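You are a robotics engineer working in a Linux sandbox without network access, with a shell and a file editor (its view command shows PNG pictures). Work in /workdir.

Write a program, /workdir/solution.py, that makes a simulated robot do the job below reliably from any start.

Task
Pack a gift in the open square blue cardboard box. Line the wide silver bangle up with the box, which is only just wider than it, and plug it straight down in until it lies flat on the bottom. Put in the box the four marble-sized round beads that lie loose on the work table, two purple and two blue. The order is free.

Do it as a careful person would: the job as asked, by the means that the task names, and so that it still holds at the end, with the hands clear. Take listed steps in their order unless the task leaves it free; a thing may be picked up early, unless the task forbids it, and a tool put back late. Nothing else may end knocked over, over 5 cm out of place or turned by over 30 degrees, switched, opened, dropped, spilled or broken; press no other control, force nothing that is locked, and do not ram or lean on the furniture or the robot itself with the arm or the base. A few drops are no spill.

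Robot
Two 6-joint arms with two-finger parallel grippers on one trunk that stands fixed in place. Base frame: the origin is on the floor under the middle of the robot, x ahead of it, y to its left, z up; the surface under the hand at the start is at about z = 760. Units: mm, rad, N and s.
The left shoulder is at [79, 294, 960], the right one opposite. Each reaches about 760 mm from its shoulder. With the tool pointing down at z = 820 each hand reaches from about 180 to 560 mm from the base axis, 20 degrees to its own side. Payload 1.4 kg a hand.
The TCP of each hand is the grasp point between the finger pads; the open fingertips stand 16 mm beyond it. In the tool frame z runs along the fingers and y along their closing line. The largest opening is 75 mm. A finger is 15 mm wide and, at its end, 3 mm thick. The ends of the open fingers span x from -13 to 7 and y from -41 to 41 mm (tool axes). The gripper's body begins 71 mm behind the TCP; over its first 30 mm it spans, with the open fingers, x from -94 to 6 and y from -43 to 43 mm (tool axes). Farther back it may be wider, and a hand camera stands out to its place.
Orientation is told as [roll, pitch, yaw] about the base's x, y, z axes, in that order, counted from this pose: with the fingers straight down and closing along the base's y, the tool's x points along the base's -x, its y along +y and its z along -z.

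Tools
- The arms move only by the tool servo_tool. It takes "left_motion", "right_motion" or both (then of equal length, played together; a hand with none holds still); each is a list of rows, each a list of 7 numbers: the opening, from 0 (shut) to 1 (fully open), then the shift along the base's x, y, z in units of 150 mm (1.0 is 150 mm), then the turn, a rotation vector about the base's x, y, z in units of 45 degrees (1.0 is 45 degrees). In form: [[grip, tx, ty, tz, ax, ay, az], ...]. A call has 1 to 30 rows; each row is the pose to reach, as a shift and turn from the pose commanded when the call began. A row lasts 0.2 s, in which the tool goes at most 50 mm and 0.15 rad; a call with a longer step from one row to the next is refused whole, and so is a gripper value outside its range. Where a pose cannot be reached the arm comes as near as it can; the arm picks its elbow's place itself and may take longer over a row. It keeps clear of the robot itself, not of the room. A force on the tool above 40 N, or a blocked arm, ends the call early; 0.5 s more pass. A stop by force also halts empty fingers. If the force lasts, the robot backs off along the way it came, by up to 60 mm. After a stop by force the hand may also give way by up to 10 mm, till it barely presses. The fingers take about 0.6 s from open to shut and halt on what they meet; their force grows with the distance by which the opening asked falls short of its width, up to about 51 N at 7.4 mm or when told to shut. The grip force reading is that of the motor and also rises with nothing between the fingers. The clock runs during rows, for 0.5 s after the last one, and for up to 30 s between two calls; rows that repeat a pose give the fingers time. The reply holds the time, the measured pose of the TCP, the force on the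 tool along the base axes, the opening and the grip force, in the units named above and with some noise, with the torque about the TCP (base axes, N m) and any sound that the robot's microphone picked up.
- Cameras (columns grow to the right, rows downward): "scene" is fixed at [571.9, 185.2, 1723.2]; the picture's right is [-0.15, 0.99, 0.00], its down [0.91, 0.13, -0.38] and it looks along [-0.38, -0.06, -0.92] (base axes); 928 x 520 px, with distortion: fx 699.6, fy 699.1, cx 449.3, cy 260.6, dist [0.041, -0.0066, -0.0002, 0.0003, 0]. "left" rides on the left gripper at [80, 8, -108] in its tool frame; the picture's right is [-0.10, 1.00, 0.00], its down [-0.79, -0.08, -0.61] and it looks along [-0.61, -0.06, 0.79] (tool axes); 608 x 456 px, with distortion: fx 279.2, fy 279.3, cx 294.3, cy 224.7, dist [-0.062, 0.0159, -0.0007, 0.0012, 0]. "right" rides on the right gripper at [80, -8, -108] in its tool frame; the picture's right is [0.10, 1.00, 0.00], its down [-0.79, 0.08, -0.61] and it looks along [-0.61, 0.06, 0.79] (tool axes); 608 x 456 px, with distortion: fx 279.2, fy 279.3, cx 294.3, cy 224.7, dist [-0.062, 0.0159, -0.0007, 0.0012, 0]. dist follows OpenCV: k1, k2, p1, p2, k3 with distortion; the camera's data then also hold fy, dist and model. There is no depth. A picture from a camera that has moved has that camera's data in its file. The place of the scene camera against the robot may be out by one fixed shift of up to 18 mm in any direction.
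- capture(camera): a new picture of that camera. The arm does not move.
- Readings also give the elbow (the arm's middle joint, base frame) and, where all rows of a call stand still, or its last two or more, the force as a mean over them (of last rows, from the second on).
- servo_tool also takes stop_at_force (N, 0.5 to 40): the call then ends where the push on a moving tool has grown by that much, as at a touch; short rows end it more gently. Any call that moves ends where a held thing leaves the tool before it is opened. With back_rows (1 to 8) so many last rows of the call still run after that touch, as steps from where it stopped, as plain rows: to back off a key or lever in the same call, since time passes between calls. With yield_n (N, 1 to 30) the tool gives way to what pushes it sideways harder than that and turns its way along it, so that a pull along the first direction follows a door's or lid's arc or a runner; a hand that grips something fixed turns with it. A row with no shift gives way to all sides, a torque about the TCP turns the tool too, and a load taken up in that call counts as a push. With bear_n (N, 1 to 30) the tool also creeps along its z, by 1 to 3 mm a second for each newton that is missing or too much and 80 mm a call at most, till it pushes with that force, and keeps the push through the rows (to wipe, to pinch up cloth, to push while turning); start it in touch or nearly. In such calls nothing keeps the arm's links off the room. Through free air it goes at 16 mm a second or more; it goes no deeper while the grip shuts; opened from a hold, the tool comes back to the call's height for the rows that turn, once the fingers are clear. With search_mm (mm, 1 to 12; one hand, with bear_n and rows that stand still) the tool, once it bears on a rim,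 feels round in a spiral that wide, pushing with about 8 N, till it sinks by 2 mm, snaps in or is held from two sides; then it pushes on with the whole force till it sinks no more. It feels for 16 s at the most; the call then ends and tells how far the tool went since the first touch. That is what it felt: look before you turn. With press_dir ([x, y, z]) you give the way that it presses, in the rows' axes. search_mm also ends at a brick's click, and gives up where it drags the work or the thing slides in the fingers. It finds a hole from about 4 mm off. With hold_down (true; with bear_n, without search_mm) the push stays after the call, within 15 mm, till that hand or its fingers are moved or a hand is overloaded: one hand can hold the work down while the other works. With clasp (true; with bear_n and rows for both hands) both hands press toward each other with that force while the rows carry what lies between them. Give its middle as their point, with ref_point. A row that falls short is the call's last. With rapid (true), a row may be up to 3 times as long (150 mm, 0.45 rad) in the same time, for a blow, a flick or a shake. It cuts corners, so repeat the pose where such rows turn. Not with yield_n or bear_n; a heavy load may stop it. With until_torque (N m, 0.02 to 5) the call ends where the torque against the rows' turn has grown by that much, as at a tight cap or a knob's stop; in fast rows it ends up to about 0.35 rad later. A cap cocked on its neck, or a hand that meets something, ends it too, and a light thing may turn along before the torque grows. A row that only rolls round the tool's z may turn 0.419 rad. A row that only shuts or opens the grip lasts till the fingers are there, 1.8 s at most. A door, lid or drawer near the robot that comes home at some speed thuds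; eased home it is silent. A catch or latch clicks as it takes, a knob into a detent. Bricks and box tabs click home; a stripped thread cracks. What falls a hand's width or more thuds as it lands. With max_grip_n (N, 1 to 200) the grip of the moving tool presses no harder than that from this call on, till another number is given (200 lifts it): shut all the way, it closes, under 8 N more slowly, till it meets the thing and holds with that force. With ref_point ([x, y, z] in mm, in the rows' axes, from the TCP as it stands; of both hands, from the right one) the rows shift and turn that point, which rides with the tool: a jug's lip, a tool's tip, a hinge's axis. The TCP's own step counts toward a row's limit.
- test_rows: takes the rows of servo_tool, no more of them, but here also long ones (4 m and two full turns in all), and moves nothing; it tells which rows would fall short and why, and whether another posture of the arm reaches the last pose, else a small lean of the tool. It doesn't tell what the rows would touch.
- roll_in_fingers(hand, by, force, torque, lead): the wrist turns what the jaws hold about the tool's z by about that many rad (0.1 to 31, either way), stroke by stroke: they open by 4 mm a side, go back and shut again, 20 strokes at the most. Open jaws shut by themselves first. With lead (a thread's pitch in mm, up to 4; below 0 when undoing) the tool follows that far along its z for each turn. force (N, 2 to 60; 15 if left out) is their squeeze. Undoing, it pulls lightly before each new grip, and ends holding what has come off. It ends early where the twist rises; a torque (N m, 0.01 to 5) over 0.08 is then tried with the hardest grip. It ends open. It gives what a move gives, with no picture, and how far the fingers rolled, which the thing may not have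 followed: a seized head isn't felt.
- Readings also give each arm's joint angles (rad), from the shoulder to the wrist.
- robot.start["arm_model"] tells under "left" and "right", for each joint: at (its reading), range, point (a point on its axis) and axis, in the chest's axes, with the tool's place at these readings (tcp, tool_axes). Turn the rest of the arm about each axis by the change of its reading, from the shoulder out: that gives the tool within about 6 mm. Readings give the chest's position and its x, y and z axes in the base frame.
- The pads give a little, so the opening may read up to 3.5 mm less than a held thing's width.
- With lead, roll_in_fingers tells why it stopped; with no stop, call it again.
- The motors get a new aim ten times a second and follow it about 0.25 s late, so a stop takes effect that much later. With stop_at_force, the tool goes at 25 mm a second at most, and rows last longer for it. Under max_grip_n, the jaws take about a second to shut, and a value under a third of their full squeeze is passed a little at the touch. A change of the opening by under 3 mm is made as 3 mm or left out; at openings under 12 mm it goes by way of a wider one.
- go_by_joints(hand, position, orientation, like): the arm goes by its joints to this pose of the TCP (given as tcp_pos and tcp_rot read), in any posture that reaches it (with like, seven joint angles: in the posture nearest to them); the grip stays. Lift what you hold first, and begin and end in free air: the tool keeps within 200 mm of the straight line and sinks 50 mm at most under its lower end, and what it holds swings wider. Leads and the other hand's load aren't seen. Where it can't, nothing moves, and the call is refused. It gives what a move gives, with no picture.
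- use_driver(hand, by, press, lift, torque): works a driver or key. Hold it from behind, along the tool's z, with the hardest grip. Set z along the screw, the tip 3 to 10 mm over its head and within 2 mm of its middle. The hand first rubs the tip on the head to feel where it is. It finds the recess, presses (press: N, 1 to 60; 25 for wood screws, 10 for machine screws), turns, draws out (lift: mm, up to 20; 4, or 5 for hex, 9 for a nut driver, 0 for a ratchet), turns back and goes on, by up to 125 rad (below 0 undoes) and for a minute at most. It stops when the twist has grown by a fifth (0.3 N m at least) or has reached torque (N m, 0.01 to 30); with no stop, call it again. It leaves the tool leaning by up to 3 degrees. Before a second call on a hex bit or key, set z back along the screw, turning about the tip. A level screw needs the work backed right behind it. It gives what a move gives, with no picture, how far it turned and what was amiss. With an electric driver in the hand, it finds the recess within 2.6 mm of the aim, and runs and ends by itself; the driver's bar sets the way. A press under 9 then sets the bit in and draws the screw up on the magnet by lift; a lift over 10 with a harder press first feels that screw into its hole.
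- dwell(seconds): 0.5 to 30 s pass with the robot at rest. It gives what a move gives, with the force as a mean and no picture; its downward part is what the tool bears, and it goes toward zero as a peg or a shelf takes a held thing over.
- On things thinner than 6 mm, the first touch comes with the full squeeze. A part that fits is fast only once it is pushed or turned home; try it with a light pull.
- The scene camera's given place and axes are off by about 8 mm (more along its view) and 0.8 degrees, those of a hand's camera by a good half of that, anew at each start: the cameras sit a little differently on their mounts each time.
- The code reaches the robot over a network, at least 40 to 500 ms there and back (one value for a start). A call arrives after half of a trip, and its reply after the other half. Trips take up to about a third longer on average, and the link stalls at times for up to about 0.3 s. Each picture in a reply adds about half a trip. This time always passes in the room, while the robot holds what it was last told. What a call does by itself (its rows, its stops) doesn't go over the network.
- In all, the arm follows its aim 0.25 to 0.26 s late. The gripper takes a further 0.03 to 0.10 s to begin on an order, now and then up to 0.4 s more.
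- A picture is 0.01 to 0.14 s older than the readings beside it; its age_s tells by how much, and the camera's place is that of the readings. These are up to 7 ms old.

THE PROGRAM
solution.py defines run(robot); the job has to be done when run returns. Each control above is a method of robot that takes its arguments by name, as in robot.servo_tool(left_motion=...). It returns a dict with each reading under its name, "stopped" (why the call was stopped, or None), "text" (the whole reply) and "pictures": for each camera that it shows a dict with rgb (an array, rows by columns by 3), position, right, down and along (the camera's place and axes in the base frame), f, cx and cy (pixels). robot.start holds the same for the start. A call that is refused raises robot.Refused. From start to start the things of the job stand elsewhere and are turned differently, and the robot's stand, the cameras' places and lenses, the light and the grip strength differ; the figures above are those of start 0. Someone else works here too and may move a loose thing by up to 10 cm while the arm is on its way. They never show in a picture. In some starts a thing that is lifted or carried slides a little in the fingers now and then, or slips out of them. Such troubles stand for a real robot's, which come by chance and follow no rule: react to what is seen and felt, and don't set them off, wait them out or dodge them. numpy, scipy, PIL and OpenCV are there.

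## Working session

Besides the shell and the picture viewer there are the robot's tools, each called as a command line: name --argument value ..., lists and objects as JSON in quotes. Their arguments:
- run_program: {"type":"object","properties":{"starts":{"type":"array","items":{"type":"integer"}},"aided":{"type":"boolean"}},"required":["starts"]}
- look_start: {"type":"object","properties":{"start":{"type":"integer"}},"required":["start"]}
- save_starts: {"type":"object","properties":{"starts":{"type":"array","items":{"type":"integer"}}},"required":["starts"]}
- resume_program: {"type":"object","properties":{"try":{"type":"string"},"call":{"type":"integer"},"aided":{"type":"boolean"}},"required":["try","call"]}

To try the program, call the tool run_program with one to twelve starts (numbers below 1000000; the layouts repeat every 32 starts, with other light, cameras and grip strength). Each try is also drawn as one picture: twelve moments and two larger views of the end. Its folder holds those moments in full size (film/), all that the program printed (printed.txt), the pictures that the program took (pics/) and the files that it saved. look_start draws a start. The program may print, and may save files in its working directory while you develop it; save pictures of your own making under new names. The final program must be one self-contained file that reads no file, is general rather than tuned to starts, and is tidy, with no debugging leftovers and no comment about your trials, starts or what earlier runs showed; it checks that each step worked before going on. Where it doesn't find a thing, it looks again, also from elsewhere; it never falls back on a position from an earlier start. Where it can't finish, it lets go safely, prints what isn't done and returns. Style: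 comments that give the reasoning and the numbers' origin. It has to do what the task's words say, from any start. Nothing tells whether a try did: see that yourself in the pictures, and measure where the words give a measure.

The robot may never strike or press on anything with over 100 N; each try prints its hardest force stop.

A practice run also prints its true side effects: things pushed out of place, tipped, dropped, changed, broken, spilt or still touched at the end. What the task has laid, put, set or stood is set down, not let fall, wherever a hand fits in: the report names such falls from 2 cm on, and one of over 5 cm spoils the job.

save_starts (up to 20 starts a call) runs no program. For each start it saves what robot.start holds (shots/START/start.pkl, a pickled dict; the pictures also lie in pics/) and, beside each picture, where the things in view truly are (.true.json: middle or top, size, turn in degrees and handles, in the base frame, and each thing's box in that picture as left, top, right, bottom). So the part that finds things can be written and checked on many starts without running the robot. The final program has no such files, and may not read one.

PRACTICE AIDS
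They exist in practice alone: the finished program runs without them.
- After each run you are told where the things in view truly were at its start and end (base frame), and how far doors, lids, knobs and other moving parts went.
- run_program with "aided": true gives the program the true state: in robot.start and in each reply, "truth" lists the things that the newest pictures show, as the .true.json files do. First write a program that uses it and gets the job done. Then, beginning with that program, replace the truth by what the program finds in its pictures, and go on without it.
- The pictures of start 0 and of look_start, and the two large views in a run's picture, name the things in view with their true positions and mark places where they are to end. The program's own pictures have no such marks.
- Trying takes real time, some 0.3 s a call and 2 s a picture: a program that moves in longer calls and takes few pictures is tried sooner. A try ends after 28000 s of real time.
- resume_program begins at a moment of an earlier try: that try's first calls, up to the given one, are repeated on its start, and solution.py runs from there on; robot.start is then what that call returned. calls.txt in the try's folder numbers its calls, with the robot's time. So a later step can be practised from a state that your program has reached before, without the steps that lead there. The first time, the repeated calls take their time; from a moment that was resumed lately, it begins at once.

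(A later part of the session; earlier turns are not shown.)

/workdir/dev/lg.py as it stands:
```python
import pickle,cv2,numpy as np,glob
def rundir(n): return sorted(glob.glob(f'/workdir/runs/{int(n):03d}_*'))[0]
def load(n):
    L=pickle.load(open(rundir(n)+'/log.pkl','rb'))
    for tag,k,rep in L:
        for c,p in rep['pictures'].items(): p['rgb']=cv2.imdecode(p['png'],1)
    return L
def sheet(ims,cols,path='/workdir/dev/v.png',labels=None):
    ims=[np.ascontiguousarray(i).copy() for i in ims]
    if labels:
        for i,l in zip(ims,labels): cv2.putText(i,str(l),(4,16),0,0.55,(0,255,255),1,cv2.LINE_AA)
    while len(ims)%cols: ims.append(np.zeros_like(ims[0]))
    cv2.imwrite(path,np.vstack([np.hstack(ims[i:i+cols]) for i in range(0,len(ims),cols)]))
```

```bash
cd /workdir/dev; cat > p1_head.py <<'E'
"""Pack the gift box: plug the bangle in, then set the four beads down inside it.

The arms' readings are off by millimetres and degrees, so they only bring a hand near a thing.
The last stretch is steered by that hand's own camera, which sees the thing and the fingertips
together.  Units are mm, rad and N; "base" and "tool" are the frames of the robot's description.
"""
from collections import namedtuple

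import cv2
import numpy as np
from scipy.ndimage import gaussian_filter1d, map_coordinates
from scipy.optimize import least_squares
from scipy.spatial.transform import Rotation

# The things' sizes.
TABLE_Z = 760.0
BOX_HALF, BOX_HEIGHT, BOX_FLOOR = 40.0, 26.0, 2.0
BANGLE_OUTER, BANGLE_INNER, BANGLE_HEIGHT = 35.5, 32.5, 18.0
BANGLE_RIM = 33.6            # radius of the glinting line along its top
BEAD_RADIUS = 8.0
BEAD_COUNT = 4

# The gripper, in tool axes.  A finger is a right triangle: its edge on the camera's side runs
# straight along z, and the corner at the end of that edge is what the camera sees as the tip.
OPENING = 75.0
TIP_X, TIP_Z, TIP_THICKNESS = 7.0, 16.0, 3.0
TOOL_DOWN = np.diag([-1.0, 1.0, -1.0])

# Where loose things are looked for: all that the arms reach over the table.
WORK_X, WORK_Y = (200.0, 680.0), (-600.0, 600.0)

UP = np.array([0.0, 0.0, 1.0])
DEG = np.pi / 180


def turn(vector):
    """Rotation matrix of a rotation vector."""
    return cv2.Rodrigues(np.asarray(vector, float))[0]


def turn_vector(matrix):
    return Rotation.from_matrix(matrix).as_rotvec()


def nearest_rotation(matrix):
    """Axes are reported with few decimals; this makes them orthonormal again."""
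    u, _, v = np.linalg.svd(np.asarray(matrix, float))
    return u @ v


def unit(vector):
    return vector / np.linalg.norm(vector, axis=-1, keepdims=True)


def gap(a, b):
    """Distance between two points as seen from above."""
    return float(np.hypot(a[0] - b[0], a[1] - b[1]))


def wrap(angle):
    return (angle + np.pi) % (2 * np.pi) - np.pi


def in_work_area(point):
    return WORK_X[0] < point[0] < WORK_X[1] and WORK_Y[0] < point[1] < WORK_Y[1]


E
cat > p2_vision.py <<'E'
# ---------------------------------------------------------------------------------- pictures

def camera_axes(picture):
    return nearest_rotation(np.array([picture["right"], picture["down"], picture["along"]]).T)


def chroma(rgb):
    """(log blue/red, log green/red): colour without brightness, so shadows drop out.
    The 4 grey levels that are added calm the grain in dark places."""
    log = np.log(rgb + 4.0)
    return np.stack([log[..., 2] - log[..., 0], log[..., 1] - log[..., 0]], -1)


class View:
    """A picture with its lens, the camera's pose in the base frame and the table's height."""

    def __init__(self, picture, place=None, axes=None, table=TABLE_Z):
        self.image = np.asarray(picture["rgb"], np.float32)
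        self.place = np.array(picture["position"] if place is None else place, float)
        self.axes = camera_axes(picture) if axes is None else axes
        self.table = table
        self.focal = np.array([picture["f"], picture.get("fy", picture["f"])], float)
        self.centre = np.array([picture["cx"], picture["cy"]], float)
        self.dist = np.array(picture.get("dist", np.zeros(5)), float)
        self.size = np.array(self.image.shape[1::-1])
        self.table_tint = self._table_tint()
        self.tint = chroma(cv2.GaussianBlur(self.image, (0, 0), 0.8)) - self.table_tint

    def _table_tint(self):
        """The table fills most of the work area, so its colour serves as the white balance.
        The darker half of the samples is left out: that is where the gripper is."""
        grid = np.mgrid[300:620:8, -450:450:8].reshape(2, -1).T
        pixels = self.pixel(np.c_[grid, np.full(len(grid), self.table)])
        pixels = pixels[self.shows(pixels)]
        colours = self.sample(pixels) if len(pixels) > 50 else self.image[::8, ::8].reshape(-1, 3)
        light = colours.sum(1)
        return np.median(chroma(colours[light >= np.median(light)]), 0)

    def lens(self, points):
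        """Pixels of points given in the camera's axes (OpenCV's distortion model)."""
        depth = np.maximum(points[..., 2], 1e-3)
        x, y = np.clip(points[..., 0] / depth, -2, 2), np.clip(points[..., 1] / depth, -2, 2)
        k1, k2, p1, p2, k3 = self.dist
        r2 = x * x + y * y
        radial = 1 + r2 * (k1 + r2 * (k2 + r2 * k3))
        return np.stack([x * radial + 2 * p1 * x * y + p2 * (r2 + 2 * x * x),
                         y * radial + p1 * (r2 + 2 * y * y) + 2 * p2 * x * y], -1) * self.focal + self.centre

    def pixel(self, points):
        return self.lens((np.asarray(points, float) - self.place) @ self.axes)

    def rays(self, pixels):
        """Unit directions in the base frame."""
        matrix = np.array([[self.focal[0], 0, self.centre[0]], [0, self.focal[1], self.centre[1]], [0, 0, 1]])
        flat = cv2.undistortPointsIter(np.asarray(pixels, float).reshape(-1, 1, 2), matrix, self.dist,
                                       None, None, (cv2.TERM_CRITERIA_COUNT, 20, 0))[:, 0]
        return unit(np.c_[flat, np.ones(len(flat))]) @ self.axes.T

    def on_level(self, pixel, height):
        """Where a pixel's ray meets the level `height` over the table; None if it never does."""
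        ray = self.rays(pixel)[0]
        if ray[2] > -0.1:
            return None
        return self.place + ray * (self.table + height - self.place[2]) / ray[2]

    def shows(self, pixels, margin=3):
        return np.all((pixels >= margin) & (pixels <= self.size - 1 - margin), -1)

    def sample(self, pixels, image=None):
        image = self.image if image is None else image
        where = [pixels[..., 1], pixels[..., 0]]
        if image.ndim == 2:
            return map_coordinates(image, where, order=1, mode="nearest")
        return np.stack([map_coordinates(image[..., c], where, order=1, mode="nearest")
                         for c in range(image.shape[2])], -1)

    def scale(self, point):
        """Pixels per mm at a point."""
        return self.focal[0] / max((point - self.place) @ self.axes[:, 2], 1.0)


# Colours against the table's: the box is bluer and greener; both kinds of bead are far bluer
# than green, which neither the box (about +0.3) nor the grey gripper (+0.15) is.
def is_teal(tint):
    return (tint[..., 0] > 0.42) & (tint[..., 1] > 0.26) & (tint[..., 0] - tint[..., 1] < 0.48)


def is_bead_coloured(tint):
    return tint[..., 0] - tint[..., 1] > 0.52


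def is_table_coloured(tint):
    return (tint[..., 0] < 0.13) & (tint[..., 0] > -0.4)


def blobs(mask, smallest):
    """(centre, area, pixels) of each connected patch of a mask."""
    count, labels, stats, centres = cv2.connectedComponentsWithStats(mask.astype(np.uint8))
    for i in range(1, count):
        x, y, width, height, area = stats[i]
        if area >= smallest:
            rows, columns = np.nonzero(labels[y:y + height, x:x + width] == i)
            yield centres[i], area, np.c_[columns + x, rows + y]


def trace_outline(view, pixels, outward, reach, inside_test, outside_test=None):
    """Looks up to `reach` pixels to both sides of a guessed outline for the true one.

    The outline is where the colour is half way between the two sides' colours; blur does not
    shift that point.  Returns the outline's pixels, and which of them are good."""
    step, side = 0.25, 8                                  # a side's colour is taken 2 px off
    offsets = np.arange(-reach - 3, reach + 3 + step / 2, step)
    lines = pixels[:, None] + outward[:, None] * offsets[:, None]
    colours = gaussian_filter1d(view.sample(lines), 1.5, axis=1)
    tint = chroma(colours) - view.table_tint
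    before, after = slice(4, -4 - 2 * side), slice(4 + 2 * side, -4)
    fits = inside_test(tint[:, before]) & ~inside_test(tint[:, after])
    if outside_test:
        fits &= outside_test(tint[:, after])
    log = np.log(colours + 8.0)
    jump = np.linalg.norm(log[:, 8 + side:-side] - log[:, side:-8 - side], axis=2) * fits
    found, good = pixels.copy(), np.zeros(len(pixels), bool)
    for i in np.nonzero((jump.max(1) > 0) & view.shows(pixels))[0]:
        j = int(np.argmax(jump[i])) + 4 + side
        inner = colours[i, j - side - 2:j - side + 1].mean(0)
        outer = colours[i, j + side:j + side + 3].mean(0)
        share = (colours[i, j - side:j + side + 1] - outer) @ (inner - outer) / np.sum((inner - outer) ** 2)
        crossings = np.nonzero((share[:-1] >= 0.5) & (share[1:] < 0.5))[0]
        if len(crossings) == 1:
            k = crossings[0]
            found[i] += outward[i] * (offsets[j - side + k] + step * (share[k] - 0.5) / (share[k] - share[k + 1]))
            good[i] = True
    return found, good


def find_fingertip(view, guess):
    """Pixel of the middle of a fingertip's end, or None where the background is too dark.
    In the picture the finger is a dark wedge that points up, about 6 px wide at its end."""
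    grey = view.image.mean(2)
    x, y = np.round(guess).astype(int) - 32               # the mount is off by up to 25 px
    window = cv2.GaussianBlur(grey[y:y + 80, x:x + 64], (0, 0), 0.8)
    dark, light = np.percentile(window[-12:], 10), np.percentile(window[:40], 60)
    if light < 1.6 * dark + 10:
        return None
    wedges = [p for _, _, p in blobs(window < 0.6 * dark + 0.4 * light, 60) if p[:, 1].max() == 79]
    if len(wedges) != 1 or wedges[0][:, 1].min() < 4:
        return None
    wedge = wedges[0]
    top = wedge[:, 1].min()
    tip = np.array([x + wedge[wedge[:, 1] <= top + 1, 0].mean(), y + top])
    fine = np.arange(-9, 9.01, 0.125)
    for _ in range(2):
        # The wedge's middle line, from the rows just below its end, then the end along that line.
        below = np.arange(2.5, 8.0)
        rows = view.sample(tip + np.stack(np.meshgrid(fine * 1.3, below), -1), grey)
        dark = np.percentile(rows, 15)
        light = view.sample(tip + [[-6, -1], [-4, -4], [0, -5], [4, -4], [6, -1]], grey)
        if light.min() < 1.4 * dark + 10 or light.max() > 1.25 * light.min():
            return None
        half = (dark + light.mean()) / 2
        slant, middle = np.polyfit(below, [1.3 * fine[row < half].mean() if (row < half).any() else 0.0
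                                           for row in rows], 1)
        line = tip + np.c_[middle + slant * fine, fine]
        profile = view.sample(line, grey)
        tip = line[np.argmax((profile < half) & (fine > -4))]
    return tip


# A box: the middle of its underside, its axes, and how many pixels of its outline were seen.
Box = namedtuple("Box", "place axes seen")
BOX_CORNERS = np.array([[x * BOX_HALF, y * BOX_HALF, z] for z in (0, BOX_HEIGHT)
                        for x, y in ((-1, -1), (1, -1), (1, 1), (-1, 1))])


def box_outline(view, place, axes):
    """Points along the box's outline (in its own axes), their pixels and outward normals."""
    corners = view.pixel(BOX_CORNERS @ axes.T + place)
    hull = cv2.convexHull(corners.astype(np.float32), returnPoints=False)[:, 0]
    points, normals = [np.zeros((0, 3))], [np.zeros((0, 2))]
    for a, b in zip(hull, np.roll(hull, -1)):
        along = corners[b] - corners[a]
        length = np.linalg.norm(along)
        if 8 < length < 1000:
            share = np.linspace(3 / length, 1 - 3 / length, int(length / 2))[:, None]
            normal = np.array([along[1], -along[0]]) / length
            points.append(BOX_CORNERS[a] * (1 - share) + BOX_CORNERS[b] * share)
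            normals.append(np.tile(normal * np.sign(normal @ (corners[a] - corners.mean(0))), (len(share), 1)))
    points = np.vstack(points)
    return points, view.pixel(points @ axes.T + place), np.vstack(normals)


def fit_box(view, place, axes, tilt_spread, height_spread, search=8.0, hidden=None):
    """Fits the box's outline, starting up to `search` mm off.  The spreads tell how far it may
    seem to lean and to be off the table, which is how far the camera's pose may be wrong.
    `hidden` tells which pixels something held covers."""
    first = max(3.0, search * view.scale(place))
    for reach in (first, max(3.0, first / 2), 3.0, 1.5, 1.5):
        points, pixels, normals = box_outline(view, place, axes)
        found, good = trace_outline(view, pixels, normals, round(reach), is_teal, is_table_coloured)
        if hidden:
            good &= ~hidden(found)
        if good.sum() < 20:
            return None
        noise = max(0.25, reach / 6)

        def misfit(x):
            new_place, new_axes = place + x[3:], turn(x[:3]) @ axes
            miss = np.sum((view.pixel(points[good] @ new_axes.T + new_place) - found[good]) * normals[good], 1)
            # Neighbouring points err alike, so about twelve of them count as one measurement.
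            return np.r_[robust(miss / noise) / 3.5, new_axes[:2, 2] / tilt_spread,
                         (new_place[2] - view.table) / height_spread, x[3:] / 50]

        x = least_squares(misfit, np.zeros(6), x_scale=[0.01] * 3 + [1] * 3, method="lm").x
        place, axes = place + x[3:], turn(x[:3]) @ axes
    miss = np.sum((view.pixel(points @ axes.T + place) - found) * normals, 1)
    close = good & (np.abs(miss) < 0.7)
    # Edges that face all ways pin the box down; one or two alone would not.
    spread = np.linalg.eigvalsh(np.cov(normals[close].T))[0] if close.sum() > 10 else 0.0
    if close.sum() < max(0.3 * len(points), 0.7 * good.sum()) or spread < 0.04:
        return None
    return Box(place, axes, close.mean())


def robust(miss):
    """Residuals whose squares give Cauchy's loss, so that stray points hardly count."""
    return np.sign(miss) * np.sqrt(np.log1p(miss ** 2))


def find_box(view, tilt_spread, height_spread, hidden=None):
    """The box anywhere in the picture, or None."""
    mask = cv2.morphologyEx(is_teal(view.tint).astype(np.uint8), cv2.MORPH_OPEN, np.ones((3, 3)))
    mask = cv2.morphologyEx(mask, cv2.MORPH_CLOSE, np.ones((7, 7)))
    for centre, area, pixels in sorted(blobs(mask, 200), key=lambda blob: -blob[1])[:3]:
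        middle = view.on_level(centre, BOX_HEIGHT / 2)
        if middle is None or not in_work_area(middle) or area < 0.2 * (2 * BOX_HALF * view.scale(middle)) ** 2:
            continue
        place = middle - UP * BOX_HEIGHT / 2
        # Start from the turn whose outline reaches as far as the patch does in all directions.
        ways = np.array([np.cos(np.arange(24) * 15 * DEG), np.sin(np.arange(24) * 15 * DEG)])
        extent = (pixels @ ways).max(0)
        turns = [turn(UP * yaw) for yaw in np.arange(0, 90, 5) * DEG]
        turns.sort(key=lambda axes: np.abs((view.pixel(BOX_CORNERS @ axes.T + place) @ ways).max(0) - extent).sum())
        for axes in turns[:6:5]:
            box = fit_box(view, place, axes, tilt_spread, height_spread, 12.0, hidden)
            if box:
                return box
    return None


# A bead: its middle as the table's height gives it, and as its size in the picture gives it.
Bead = namedtuple("Bead", "place by_size seen")


def fit_bead(view, centre, distance):
    """Fits a ball's outline, which is a cone of rays.  Returns its axis, the distance that the
    cone's width gives, and the share of the outline that was seen."""
    axis, sine = view.rays(centre)[0], BEAD_RADIUS / distance
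    angles = np.arange(48) * np.pi / 24
    for reach in (max(2, round(0.4 * sine * view.focal[0])), 2, 1):
        across = unit(np.cross(axis, view.axes[:, 1]))
        cone = axis * np.sqrt(1 - sine ** 2) + sine * (np.outer(np.cos(angles), across)
                                                       + np.outer(np.sin(angles), np.cross(axis, across)))
        pixels = view.pixel(view.place + cone)
        found, good = trace_outline(view, pixels, unit(pixels - pixels.mean(0)), reach, is_bead_coloured)
        if good.sum() < 14:
            return None
        rays, weight = view.rays(found), good.astype(float)
        for _ in range(6):
            # On the cone, ray . axis / cos(half angle) = 1: linear in the scaled axis.
            scaled = np.linalg.lstsq(rays * weight[:, None], weight, rcond=None)[0]
            axis, half = unit(scaled), np.arccos(np.clip(1 / np.linalg.norm(scaled), 0.9, 1))
            miss = (np.arccos(np.clip(rays @ axis, -1, 1)) - half) * view.focal[0]
            weight = good / np.sqrt(1 + (miss / 0.3) ** 4)
        sine = max(np.sin(half), 1e-3)
    return axis, BEAD_RADIUS / sine, np.mean(good & (np.abs(miss) < 0.6))


def find_beads(view, height=BEAD_RADIUS, least_seen=0.6):
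    """All blue or purple balls of the beads' size whose middles are `height` over the table."""
    mask = cv2.morphologyEx(is_bead_coloured(view.tint).astype(np.uint8), cv2.MORPH_CLOSE, np.ones((3, 3)))
    beads = []
    for centre, area, pixels in blobs(mask, 20):
        place = view.on_level(centre, height)
        if place is None or not in_work_area(place):
            continue
        radius = BEAD_RADIUS * view.scale(place)
        count = area / (np.pi * radius ** 2)
        if not 0.3 < count < 5:
            continue
        # Beads that touch make one patch: try its parts too.
        starts = [centre]
        for parts in range(2, min(BEAD_COUNT, int(count + 1.7)) + 1):
            starts += list(split(pixels, parts))
        for start in starts:
            fit = fit_bead(view, start, np.linalg.norm(place - view.place))
            if fit is None or fit[2] < least_seen or fit[0][2] > -0.1:
                continue
            axis, distance, seen = fit
            on_table = (view.table + height - view.place[2]) / axis[2]
            # The other beads on the bench are half this size.
            if 0.75 < distance / on_table < 1.3:
                bead = Bead(view.place + axis * on_table, view.place + axis * distance, seen)
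                if all(gap(bead.place, other.place) > BEAD_RADIUS for other in beads):
                    beads.append(bead)
    return beads


def split(pixels, parts):
    """Middles of `parts` compact pieces of a patch (k-means from far-apart seeds)."""
    seeds = [pixels[np.argmax(np.linalg.norm(pixels - pixels.mean(0), axis=1))]]
    while len(seeds) < parts:
        seeds.append(pixels[np.argmax(np.min([np.linalg.norm(pixels - s, axis=1) for s in seeds], 0))])
    seeds = np.array(seeds, float)
    for _ in range(6):
        owner = np.argmin(np.linalg.norm(pixels[:, None] - seeds, axis=2), 1)
        seeds = np.array([pixels[owner == k].mean(0) if (owner == k).any() else seeds[k] for k in range(parts)])
    return seeds


# The bangle: the middle of its top rim, its axis, and the share of the rim that was seen.
Ring = namedtuple("Ring", "place axis seen")


def circle(place, axis, radius, count=120):
    angles = np.arange(count) * 2 * np.pi / count
    first = unit(np.cross(axis, [0.0, 1.0, 0.0]))
    return place + radius * (np.outer(np.cos(angles), first) + np.outer(np.sin(angles), np.cross(axis, first)))


def rim_candidates(view):
    """The bangle's sides mirror the table and hardly show, but its top mirrors the room as a
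    thin light or dark line.  In a map of the level of that top, this looks for circles along
    which such a line runs.  Each line counts the same however strong it is, so that clutter
    with a few hard edges loses against a faint whole circle."""
    grid = np.stack(np.mgrid[WORK_X[0] - 40:WORK_X[1] + 40, WORK_Y[0] - 40:WORK_Y[1] + 40], -1)
    pixels = view.pixel(np.dstack([grid, np.full(grid.shape[:2], view.table + BANGLE_HEIGHT)]))
    grey = np.log(view.image.mean(2) + 12)
    level = cv2.remap(grey, pixels.astype(np.float32), None, cv2.INTER_LINEAR, borderMode=cv2.BORDER_REPLICATE)
    level = cv2.GaussianBlur(level, (0, 0), 1.3)
    xx, yy, xy = (cv2.Sobel(level, -1, dx, dy, ksize=3) / 4 for dx, dy in ((0, 2), (2, 0), (1, 1)))
    # The line's direction as a doubled angle, the same for light and dark lines.
    gain = np.sign(xx + yy) * view.shows(pixels) / (np.hypot(xx - yy, 2 * xy) + 0.008)
    cosine, sine = ((xx - yy) * gain).astype(np.float32), (2 * xy * gain).astype(np.float32)
    kx, ky = np.mgrid[-42:43, -42:43]
    doubled = 2 * np.arctan2(ky, kx)
    score = np.zeros(level.shape, np.float32)
    for radius in BANGLE_RIM + np.array([-2.0, 0.0, 2.0]):    # the camera's height is uncertain
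        band = np.exp(-0.5 * ((np.hypot(kx, ky) - radius) / 1.3) ** 2)
        band /= band.sum()
        score = np.maximum(score, cv2.filter2D(cosine, -1, band * np.cos(doubled), borderType=cv2.BORDER_CONSTANT)
                           + cv2.filter2D(sine, -1, band * np.sin(doubled), borderType=cv2.BORDER_CONSTANT))
    for _ in range(3):
        i, j = np.unravel_index(np.argmax(score), score.shape)
        yield np.r_[grid[i, j], view.table + BANGLE_HEIGHT], float(score[i, j])
        score[max(0, i - 25):i + 25, max(0, j - 25):j + 25] = 0


def fit_rim(view, place, axis, tilt_spread, place_spread, search=4.0):
    """Fits a circle to the line along the bangle's top, starting up to `search` mm off.  The
    spreads (place_spread: per base axis) tell how far the start is to be trusted."""
    grey = np.log(view.image.mean(2) + 12)
    start_place, start_axis = place, axis
    scale = view.scale(place)
    width = max(1.0, 1.0 * scale)                         # half the line's width, in pixels
    for reach in (search * scale, 2.0 * scale, 1.5 * scale, 1.5 * scale):
        pixels = view.pixel(circle(place, axis, BANGLE_RIM))
        along = unit(np.roll(pixels, 1, 0) - np.roll(pixels, -1, 0))
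        normals = along[:, ::-1] * [1, -1]
        offsets = np.arange(-reach - 4 * width, reach + 4 * width, 0.25)
        profile = view.sample(pixels[:, None] + normals[:, None] * offsets[:, None], grey)
        # How far a place stands out from both its sides: a line does, a mere edge does not.
        shift = int(round(2 * width / 0.25))
        smooth = gaussian_filter1d(profile, 1.0 * width, axis=1)
        rise, fall = smooth - np.roll(smooth, shift, 1), smooth - np.roll(smooth, -shift, 1)
        line = np.minimum(np.abs(rise), np.abs(fall)) * (rise * fall > 0)
        line = gaussian_filter1d(line ** 2, 2.5 * width, axis=1) * (np.abs(offsets) <= reach)
        good = (line.max(1) > 0.03 ** 2) & view.shows(pixels)
        found = pixels + normals * offsets[np.argmax(line, 1)][:, None]
        if good.sum() < 25:
            return None
        noise = max(0.5, reach / 5)

        def miss_of(x):
            ring = (circle(place, axis, BANGLE_RIM) - place) @ turn([x[3], x[4], 0]).T + place + x[:3]
            return np.sum((view.pixel(ring) - found) * normals, 1)

        def misfit(x):
            return np.r_[robust(miss_of(x)[good] / noise) / 2.5, (place + x[:3] - start_place) / place_spread,
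                         (turn([x[3], x[4], 0]) @ axis - start_axis) / tilt_spread]

        x = least_squares(misfit, np.zeros(5), x_scale=[1, 1, 1, 0.02, 0.02], method="lm").x
        seen = np.mean(good & (np.abs(miss_of(x)) < max(0.8, 0.6 * scale)))
        place, axis = place + x[:3], turn([x[3], x[4], 0]) @ axis
    return Ring(place, axis, seen)


def find_bangle(view, tilt_spread, height_spread):
    """The bangle where it lies flat in the work area, or None."""
    rings = [fit_rim(view, place, UP, tilt_spread, np.array([20, 20, height_spread]))
             for place, score in rim_candidates(view) if score > 0.15 and in_work_area(place)]
    return max((ring for ring in rings if ring and ring.seen > 0.5), key=lambda ring: ring.seen, default=None)


E
cat > t1.py <<'E'
import pickle,json,sys,time
exec(open('p1_head.py').read()+open('p2_vision.py').read())
np.set_printoptions(precision=1,suppress=True,linewidth=220)
for i in map(int,sys.argv[1:]):
    s=pickle.load(open(f'../shots/{i}/start.pkl','rb'))
    for c in ['scene','left','right']:
        T=json.load(open(f'../shots/{i}/pics/000_{c}.true.json'))['things']
        g=lambda w:[np.array(t['centre']) for t in T if w in t['name'] and 'box' in t]
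        t0=time.time()
        v=View(s['pictures'][c]); o=f'{i} {c[0]} '
        b=find_box(v,(1 if c=='scene' else 4)*DEG,10)
        o+='box '+(f"{b.place-g('gift')[0]+[0,0,13] if g('gift') else 'FALSE'} {b.seen:.2f}" if b else 'MISS' if g('gift') else '-')
        r=find_bangle(v,(1 if c=='scene' else 4)*DEG,10); cs=list(rim_candidates(v))
        o+=' | ring '+(f"{r.place-g('bangle')[0]-[0,0,9] if g('bangle') else 'FALSE'} {r.seen:.2f}" if r else 'MISS' if g('bangle') else '-')+' (%.2f %.2f)'%(cs[0][1],cs[1][1])
        B=find_beads(v); tb=g('large')
        o+=f' | beads {len(B)}/{len(tb)} '+' '.join('%.0f:%.2f:%.2f'%(min([gap(b.place,t) for t in tb]+[999]),np.linalg.norm(b.by_size-v.place)/np.linalg.norm(b.place-v.place),b.seen) for b in B)
        print(o,'%.1fs'%(time.time()-t0))
E
python3 t1.py $(seq 0 15)
```

```text
0 s box [ -2.6  -7.  -10.6] 0.55 | ring [ -3.5  -7.3 -16.6] 0.70 (0.63 0.40) | beads 4/4 5:1.02:0.88 12:1.02:1.00 4:1.07:1.00 1:1.06:1.00 0.8s
0 l box [-1.5 -1.8 -0.6] 0.97 | ring [ 126.4 -348.1    1.2] 0.61 (0.54 0.41) | beads 4/4 17:1.02:1.00 6:1.04:1.00 6:1.07:1.00 14:1.05:1.00 0.7s
0 r box [ -5.5 -19.2  -4.4] 0.94 | ring [234.9 101.9   3.5] 0.53 (0.41 0.34) | beads 3/3 21:1.01:1.00 28:1.05:1.00 32:1.04:1.00 0.6s
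1 s box [ -2.1 -13.  -17.8] 0.99 | ring [ -3.9 -10.8 -26.1] 0.99 (0.72 0.43) | beads 4/4 2:1.02:1.00 3:1.03:0.96 4:1.06:0.98 11:1.06:0.81 0.7s
1 l box [-14.   16.3 -14.5] 0.89 | ring [-17.4  16.8  -5.5] 0.78 (0.55 0.40) | beads 2/4 31:1.08:0.83 21:1.08:1.00 0.7s
1 r box [-7.3  9.1 -5.2] 0.93 | ring [162.7  73.6   5. ] 0.63 (0.39 0.32) | beads 3/3 5:1.08:1.00 2:1.07:1.00 1:1.06:1.00 0.6s
2 s box [ -5.8 -21.1 -15.5] 0.88 | ring MISS (0.51 0.39) | beads 4/4 14:1.03:1.00 12:1.01:1.00 13:1.05:1.00 16:1.09:1.00 0.9s
2 l box MISS | ring [182.4 -50.4   4.3] 0.63 (0.50 0.29) | beads 4/4 30:1.13:1.00 76:0.99:1.00 66:1.02:1.00 98:0.94:1.00 0.6s
2 r box MISS | ring [109.8 127.8   2.7] 0.68 (0.47 0.32) | beads 2/2 4:1.10:1.00 8:1.13:1.00 0.6s
3 s box [ -7.3 -22.1 -21.7] 0.75 | ring [ -7.5 -17.1 -16.9] 0.63 (0.64 0.35) | beads 4/4 18:1.08:1.00 19:1.01:0.94 21:1.02:0.83 23:1.02:0.88 0.7s
3 l box MISS | ring MISS (0.32 0.28) | beads 1/1 34:1.04:0.92 0.6s
3 r box [-17.7   5.5 -14.1] 0.92 | ring [ 71.9 170.5   3.1] 0.72 (0.41 0.30) | beads 4/4 21:1.05:1.00 19:1.05:1.00 19:1.02:0.96 29:1.11:1.00 0.7s
4 s box MISS | ring [17.1  8.  -5.6] 0.80 (0.69 0.40) | beads 4/4 19:1.06:0.98 19:1.03:1.00 18:1.08:0.92 19:1.03:0.96 0.7s
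4 l box [  7.2 -11.1  -2.6] 0.97 | ring [ 0.9 -9.8  7. ] 0.72 (0.53 0.36) | beads 3/3 10:1.02:1.00 18:1.01:1.00 18:1.03:1.00 0.7s
4 r box [ 9.5 25.   4. ] 0.66 | ring [240.6 228.6   4.9] 0.73 (0.58 0.36) | beads 3/4 28:1.12:1.00 22:1.06:1.00 23:1.06:1.00 0.6s
5 s box [  5.4  -3.2 -13.3] 1.00 | ring [  7.4  -2.5 -10.8] 0.68 (0.53 0.38) | beads 4/4 7:1.01:1.00 3:1.03:1.00 1:1.04:1.00 1:1.02:1.00 0.7s
5 l box - | ring [-32.3 -19.7 -12.7] 0.78 (0.63 0.44) | beads 1/1 33:1.05:0.81 0.6s
5 r box [ 2.  -5.3 -8.1] 0.99 | ring [ -3.2  -4.3 -11. ] 0.81 (0.64 0.48) | beads 4/4 8:1.02:0.98 7:1.02:1.00 5:1.03:0.90 29:1.07:0.92 0.7s
6 s box [ -7.2   6.5 -14.7] 0.98 | ring [-7.6 10.8 -7.1] 0.72 (0.69 0.36) | beads 4/4 8:1.06:1.00 10:1.05:1.00 10:1.04:1.00 13:1.02:0.79 0.9s
6 l box [ 15.2  -9.  -14. ] 1.00 | ring - (0.33 0.32) | beads 2/2 6:1.05:0.79 15:1.04:1.00 0.7s
6 r box [-4.2 11.8 -5. ] 0.59 | ring MISS (0.37 0.32) | beads 3/3 8:1.08:1.00 30:1.00:0.92 13:1.02:1.00 0.7s
7 s box [-9.  -6.2 -9.9] 1.00 | ring [-9.3 -4.7 -7.1] 0.67 (0.53 0.38) | beads 4/4 14:1.04:1.00 13:1.03:1.00 14:1.00:1.00 14:1.03:1.00 0.8s
7 l box MISS | ring [13.8  8.7 -2.1] 0.71 (0.48 0.33) | beads 0/0  0.6s
7 r box [12.5 -2.1 -2.9] 1.00 | ring [182.3 126.6   4.3] 0.66 (0.48 0.38) | beads 4/4 2:1.09:1.00 4:1.08:1.00 7:1.06:1.00 40:1.04:0.90 0.7s
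8 s box [  5.7  13.1 -19.5] 1.00 | ring [ 18.9  23.2 -21.1] 0.70 (0.70 0.38) | beads 4/4 35:1.04:1.00 34:1.06:1.00 31:1.08:1.00 28:1.07:0.92 0.7s
8 l box [-0.9 10.4 -8.6] 0.77 | ring [-6.8  7.2 -3.5] 0.63 (0.59 0.41) | beads 4/4 14:1.00:1.00 9:1.05:1.00 16:1.06:0.77 23:1.07:1.00 0.7s
8 r box MISS | ring [-28.2 -10.8  -1.3] 0.56 (0.57 0.32) | beads 4/4 16:1.03:1.00 13:1.02:1.00 36:1.02:1.00 13:1.07:1.00 0.7s
9 s box [  5.5  -3.9 -18.9] 0.98 | ring [ 10.6  -2.5 -18.3] 0.77 (0.60 0.41) | beads 4/4 33:1.05:0.88 20:1.06:0.98 15:1.01:0.94 10:1.06:0.96 0.7s
9 l box [ 25.   11.9 -21.7] 0.76 | ring [ -42.  -141.1    7.3] 0.53 (0.36 0.34) | beads 1/2 17:1.04:0.88 0.8s
9 r box [16.7  3.8  0.4] 1.00 | ring [ 64.6 199.7   3.4] 0.74 (0.39 0.32) | beads 3/3 17:1.02:1.00 9:1.03:0.94 30:0.99:1.00 0.7s
10 s box [  1.9   7.2 -18.2] 0.84 | ring [ 2.3  8.5 -6.7] 0.87 (0.72 0.42) | beads 4/4 12:1.05:0.98 13:1.05:1.00 12:1.04:1.00 8:1.01:0.90 0.7s
10 l box [20.5  2.9  5.1] 0.31 | ring [150.7 -30.9   4. ] 0.73 (0.60 0.37) | beads 4/4 39:0.98:0.90 51:0.96:1.00 31:1.03:1.00 44:0.96:1.00 0.7s
10 r box MISS | ring [ -5.  -16.3  -0.1] 0.80 (0.58 0.31) | beads 4/4 12:1.00:1.00 16:1.01:1.00 16:1.02:0.96 24:1.03:1.00 0.7s
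11 s box [-12.    0.9 -22.7] 0.90 | ring [-14.5  -1.  -13.3] 0.62 (0.54 0.41) | beads 4/4 16:1.01:0.96 18:1.06:1.00 17:1.07:1.00 15:1.06:1.00 0.9s
11 l box - | ring MISS (0.38 0.29) | beads 1/1 21:1.06:0.75 0.7s
11 r box [ -3.9  -8.5 -10.1] 0.97 | ring [ -5.2 -17.8 -13.2] 0.71 (0.57 0.40) | beads 3/3 12:1.02:0.98 12:1.05:1.00 16:1.07:1.00 0.8s
12 s box [15.2 16.5 -8.5] 0.97 | ring [18.3 18.5 -2. ] 0.88 (0.64 0.44) | beads 4/4 29:1.01:1.00 25:1.06:0.96 25:1.02:0.96 25:1.03:1.00 0.7s
12 l box [  4.4  -6.9 -10.8] 0.88 | ring [205.9 223.5   0.5] 0.62 (0.51 0.35) | beads 4/4 27:1.06:1.00 6:1.06:0.94 12:1.02:1.00 14:1.08:1.00 0.7s
12 r box [ 0.5 10.3  1.6] 0.92 | ring MISS (0.38 0.37) | beads 3/3 10:1.02:1.00 7:1.02:1.00 7:1.04:1.00 0.7s
13 s box [ 7.9  6.2 -6.2] 0.88 | ring [12.1  7.4 -5.1] 0.71 (0.67 0.38) | beads 4/4 8:1.05:0.94 11:1.02:0.96 9:1.01:0.94 9:1.05:1.00 0.9s
13 l box [-25.4 -27.  -15.9] 1.00 | ring [-30.4 -10.5 -12.8] 0.70 (0.50 0.36) | beads 0/1  0.6s
13 r box MISS | ring [178.9 186.6   4.5] 0.70 (0.47 0.30) | beads 4/4 19:1.08:1.00 22:1.05:1.00 18:1.09:1.00 44:0.96:1.00 0.6s
14 s box [  5.4 -31.  -22.7] 0.76 | ring [  6.9 -29.5 -15.9] 0.72 (0.69 0.42) | beads 4/4 24:1.04:1.00 24:1.03:0.92 26:1.04:1.00 30:1.04:0.94 0.7s
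14 l box [ 11.6 -17.5   2.3] 0.99 | ring MISS (0.31 0.30) | beads 0/1  0.7s
14 r box [-12.7   3.8 -10.9] 0.93 | ring MISS (0.50 0.33) | beads 4/4 17:1.07:1.00 7:1.03:0.96 7:1.08:1.00 34:1.09:0.94 0.8s
15 s box [-17.6  -4.3 -19.9] 0.72 | ring [-12.8  -5.6 -19.8] 0.65 (0.62 0.41) | beads 4/4 19:1.07:1.00 15:1.07:1.00 18:1.09:1.00 18:1.04:0.98 0.7s
15 l box [ 5.4 -6.3  7.8] 0.98 | ring [223.6  39.7   4.2] 0.64 (0.53 0.33) | beads 2/2 59:1.01:1.00 41:1.00:1.00 0.6s
15 r box [ 0.1 17.2  0.7] 0.49 | ring [-1.9 13.7 -2.5] 0.67 (0.50 0.30) | beads 3/4 12:1.07:1.00 11:1.08:1.00 12:1.08:1.00 0.6s
```

```bash
cd /workdir/dev; python3 - <<'E'
import pickle
from lg import *
exec(open('p1_head.py').read()+open('p2_vision.py').read())
ims=[]
for i,c in [(0,'left'),(2,'left'),(7,'right'),(13,'right')]:
    s=pickle.load(open(f'../shots/{i}/start.pkl','rb')); v=View(s['pictures'][c])
    im=v.image[:,:,::-1].astype(np.uint8).copy()
    for p,sc in rim_candidates(v):
        cv2.polylines(im,[v.pixel(circle(p,UP,40)).astype(np.int32)],True,(0,255,0),1)
    t=v.tint
    m=np.zeros_like(im); m[is_table_coloured(t)]=(150,150,150); m[is_teal(t)]=(200,200,0); m[is_bead_coloured(t)]=(255,0,255); m[t[...,0]<-0.4]=(0,0,160)
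    u=cv2.applyColorMap(np.clip((t[...,0]+0.4)*255/0.8,0,255).astype(np.uint8),cv2.COLORMAP_JET)
    ims+=[im,m,u]; print(v.table_tint)
ims=[cv2.resize(i,None,fx=.8,fy=.8,interpolation=cv2.INTER_AREA) for i in ims]
sheet(ims,3)
E
```

```text
[-0.28910255 -0.11487818]
[-0.30131626 -0.13779783]
[-0.14899063 -0.07105446]
[-0.23922968 -0.10541201]
```

View /workdir/dev/v.png

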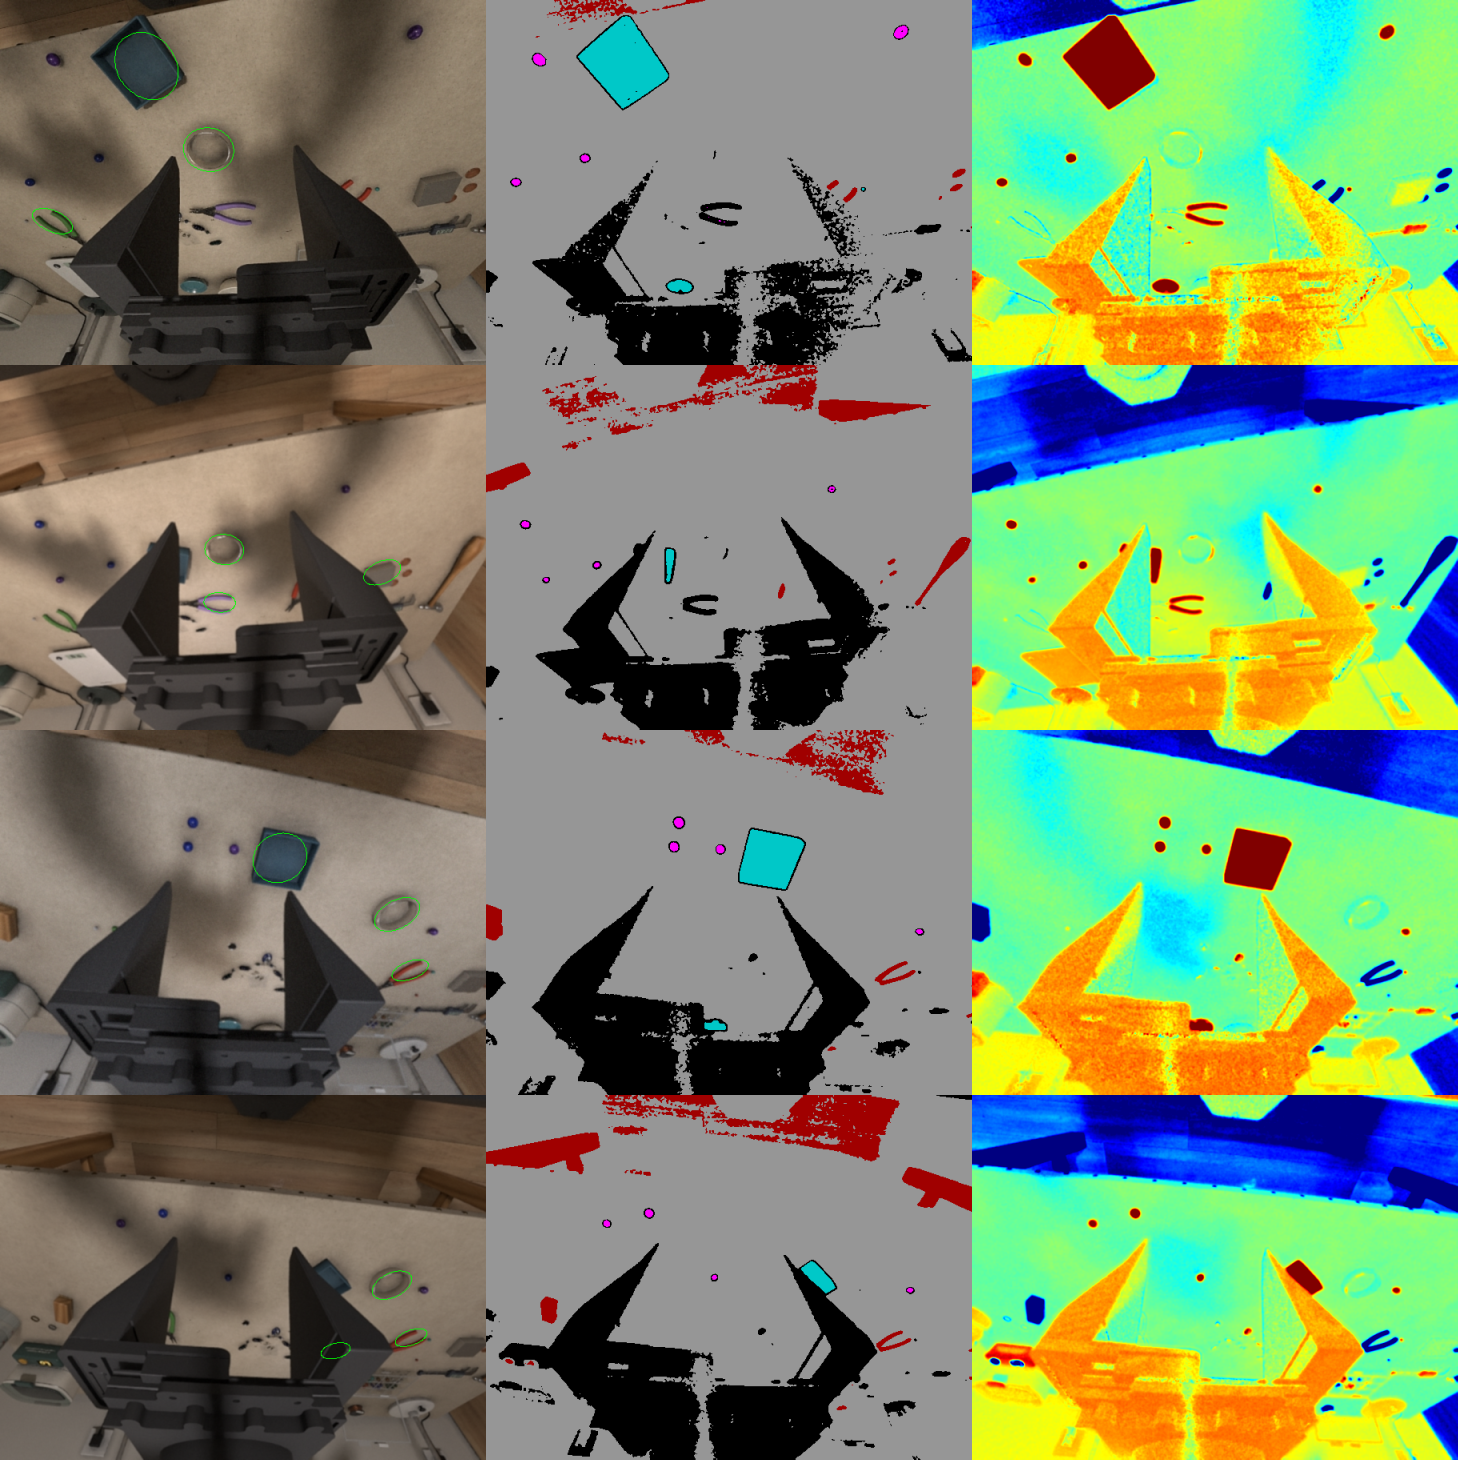

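```bash
cd /workdir/dev; python3 - <<'E'
s=open('p2_vision.py').read()
s=s.replace('''    def __init__(self, picture, place=None, axes=None, table=TABLE_Z):
        self.image = np.asarray(picture["rgb"], np.float32)
''','''    def __init__(self, picture, place=None, axes=None, table=TABLE_Z):
        self.image = np.asarray(picture["rgb"], np.float32)
        self.light = (self.image / 255) ** GAMMA          # a lens mixes light, not grey levels
        self.covered = np.zeros(self.image.shape[:2], np.uint8)
''')
s=s.replace('''def chroma(rgb):''','''GAMMA = 2.2


def chroma(rgb):''')
s=s.replace('''        return np.all((pixels >= margin) & (pixels <= self.size - 1 - margin), -1)
''','''        """Which pixels are in the picture and not covered by the hand or by what it holds."""
        column, row = np.moveaxis(np.clip(np.round(pixels), 0, self.size - 1).astype(int), -1, 0)
        return np.all((pixels >= margin) & (pixels <= self.size - 1 - margin), -1) & (self.covered[row, column] == 0)

    def cover(self, points, margin):
        """Marks the convex hull of these points, and `margin` pixels round it, as covered."""
        hull = cv2.convexHull(np.round(self.pixel(points)).astype(np.int32))
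        cv2.fillConvexPoly(self.covered, hull, 1)
        cv2.polylines(self.covered, [hull], True, 1, 2 * margin + 1)
''')
s=s.replace('''    colours = gaussian_filter1d(view.sample(lines), 1.5, axis=1)
''','''    light = gaussian_filter1d(view.sample(lines, view.light), 1.0, axis=1)
    colours = 255 * light ** (1 / GAMMA)
''')
s=s.replace('''        inner = colours[i, j - side - 2:j - side + 1].mean(0)
        outer = colours[i, j + side:j + side + 3].mean(0)
        share = (colours[i, j - side:j + side + 1] - outer)''','''        inner = light[i, j - side - 2:j - side + 1].mean(0)
        outer = light[i, j + side + 2:j + side + 5].mean(0)
        share = (light[i, j - side:j + side + 1] - outer)''')
s=s.replace('''def is_table_coloured(tint):
    return (tint[..., 0] < 0.13) & (tint[..., 0] > -0.4)
''','''def is_plain(tint):
    """Table, its shadows, or bare metal: on the way from the table's beige to grey."""
    return (np.abs(tint[..., 0] - 0.05) < 0.28) & (np.abs(tint[..., 1] - 0.42 * tint[..., 0]) < 0.08)


def is_not_blue(tint):
    return tint[..., 0] < 0.2
''')
s=s.replace("is_teal, is_table_coloured)","is_teal, is_not_blue)")
s=s.replace('''        if hidden:
            good &= ~hidden(found)
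''','').replace(', hidden=None','').replace(', 12.0, hidden)',', 12.0)').replace('''wrong.
    `hidden` tells which pixels something held covers."""''','wrong."""')
s=s.replace('''    return found, good


def find_fingertip''','''    return found, good & view.shows(found)


def find_fingertip''')
s=s.replace('''    gain = np.sign(xx + yy) * view.shows(pixels) / (np.hypot(xx - yy, 2 * xy) + 0.008)
''','''    plain = cv2.erode(is_plain(view.tint).astype(np.uint8), np.ones((5, 5)))
    usable = view.shows(pixels) * cv2.remap(plain, pixels.astype(np.float32), None, cv2.INTER_NEAREST)
    gain = np.sign(xx + yy) * usable / (np.hypot(xx - yy, 2 * xy) + 0.008)
''')
s=s.replace('''    grey = view.image.mean(2)
    x, y = np.round(guess).astype(int) - 32 ''','''    grey = view.image.mean(2)
    x, y = np.round(guess).astype(int) - 32 ''')
s=s.replace("half = (dark + light.mean()) / 2","half = ((dark ** GAMMA + light.mean() ** GAMMA) / 2) ** (1 / GAMMA)")
open('p2_vision.py','w').write(s)
E
cat > t2.py <<'E'
import pickle,json
exec(open('p1_head.py').read()+open('p2_vision.py').read())
np.set_printoptions(precision=3,suppress=True,linewidth=220)
S=[pickle.load(open(f'../shots/{i}/start.pkl','rb')) for i in range(16)]
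for GAMMA in (1.0,1.6,2.2):
    rr=[];bb=[];sc=[]
    for i,s in enumerate(S):
        v=View(s['pictures']['scene'])
        B=find_beads(v); rr.append(np.mean([np.linalg.norm(b.by_size-v.place)/np.linalg.norm(b.place-v.place) for b in B]))
        b=find_box(v,DEG,100)
        if b: bb.append(b.place[2]-760)
        if GAMMA==2.2: sc.append([c[1] for c in rim_candidates(v)][:2])
    print(GAMMA,np.array(rr),np.mean(rr),np.std(rr),'box z',np.mean(bb),np.std(bb),len(bb))
print(np.array(sc).T)
E
python3 t2.py
```

```text
1.0 [1.04  1.04  1.044 1.027 1.048 1.026 1.036 1.023 1.059 1.049 1.035 1.049 1.027 1.027 1.033 1.064] 1.039230690133332 0.011915758751049145 box z -19.09503708544746 8.237210220903233 13
1.6 [1.025 1.029 1.031 1.005 1.034 1.013 1.019 1.006 1.042 1.04  1.021 1.024 1.012 1.008 1.019 1.048] 1.0234422591931898 0.01272289425516089 box z -17.9787018874855 12.201019511025937 14
2.2 [1.013 1.017 1.02  0.987 1.02  1.001 1.003 0.992 1.03  1.027 1.01  1.004 0.999 0.992 1.01  1.034] 1.0100080475689626 0.013663764596516439 box z -13.487337495174446 11.850338743114934 15
[[0.631 0.716 0.51  0.644 0.654 0.534 0.687 0.533 0.705 0.596 0.721 0.543 0.638 0.669 0.692 0.618]
 [0.394 0.31  0.203 0.353 0.401 0.38  0.22  0.378 0.184 0.397 0.381 0.367 0.291 0.38  0.412 0.406]]
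```

```bash
cd /workdir/dev; cat > t3.py <<'E'
import pickle,json
from lg import *
exec(open('p1_head.py').read()+open('p2_vision.py').read())
np.set_printoptions(precision=2,suppress=True,linewidth=220)
def tips(rep,h,st):
    R=Rotation.from_euler('xyz',st[h+'_tcp_rot']).as_matrix()@TOOL_DOWN; p=st['pictures'][h]
    mp=R.T@(np.array(p['position'])-st[h+'_tcp_pos']); mR=R.T@camera_axes(p)
    v=View(rep['pictures'][h],mp,mR)
    a=rep[h+'_width']/2+1.5
    T=np.array([[7,-a,16],[7,a,16]]); g=v.pixel(T)
    f=[find_fingertip(v,x) for x in g]
    if f[0] is None or f[1] is None: return [x is not None for x in f]
    r=least_squares(lambda t:(v.pixel(T-t)-f).ravel(),np.zeros(3))
    return 'w %.1f'%rep[h+'_width'],np.array(f).ravel(),r.x,'res %.2f'%np.abs(r.fun).max()
if __name__=='__main__':
    for i in range(16):
        s=pickle.load(open(f'../shots/{i}/start.pkl','rb'))
        print(i,*tips(s,'left',s)[-2:],'|',*tips(s,'right',s)[-2:])
    L=load(3)
    for i,(t,k,r) in enumerate(L):
        if 'left' in r['pictures'] and r['left_width']>30: print(i,t,*tips(r,'left',L[0][2]))
E
python3 t3.py
```

```text
0 [-1.65  0.99  2.19] res 0.33 | False True
1 False False | True False
2 [ 0.17  2.62 -1.29] res 0.68 | [  8.92  -1.98 -10.48] res 0.48
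3 True False | [-2.32  2.1  -2.32] res 0.50
4 True False | [ 3.21 -2.83 -4.25] res 0.41
5 [ 0.21  0.14 -1.35] res 0.13 | [ 0.59  0.84 -0.92] res 0.42
6 True False | False True
7 [ 1.72 -2.16 -1.28] res 0.15 | True False
8 [ 19.38  -5.64 -36.64] res 2.35 | True False
9 [ 2.9  -2.91  3.32] res 0.36 | False True
10 [-3.78  5.   -1.58] res 0.11 | [-4.75  4.01 10.17] res 0.32
11 [ 7.06 -2.66 -1.89] res 0.07 | False True
12 False True | [-0.62 -4.3   6.25] res 0.03
13 [ 3.98  4.24 -2.06] res 0.24 | [-2.78  1.57 -2.05] res 0.33
14 True False | False True
15 False False | False True
0 start True False
3 box w 75.0 [212.98 198.75 367.66 186.62] [-0.54  2.13  4.83] res 0.66
5 box w 75.0 [212.98 198.62 368.26 186.62] [-0.82  1.94  5.26] res 0.75
7 box False False
9 g0.75 False False
11 g0.5 False False
17 g1.0 False False
19 boxr False True
21 boxr w 74.7 [213.16 198.62 367.6  186.75] [-0.69  2.07  5.08] res 0.78
23 boxr w 74.7 [213.21 198.75 367.32 186.75] [-0.53  2.15  4.86] res 0.70
25 boxr w 74.7 [213.21 198.62 367.57 186.75] [-0.65  2.07  5.02] res 0.77
27 boxr False False
29 boxr True False
31 ring w 74.7 [213.25 198.62 367.24 186.62] [-0.52  2.16  4.73] res 0.70
33 ring w 74.7 [213.16 198.62 367.13 186.38] [-0.58  2.21  4.69] res 0.57
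35 ring w 74.7 [213.19 198.62 367.04 186.38] [-0.53  2.23  4.6 ] res 0.57
39 bead w 44.7 [242.14 196.38 336.62 189.25] [-0.19  2.19  4.36] res 0.54
41 bead w 44.7 [242.12 196.25 336.74 189.  ] [-0.38  2.15  4.5 ] res 0.49
43 bead False False
```

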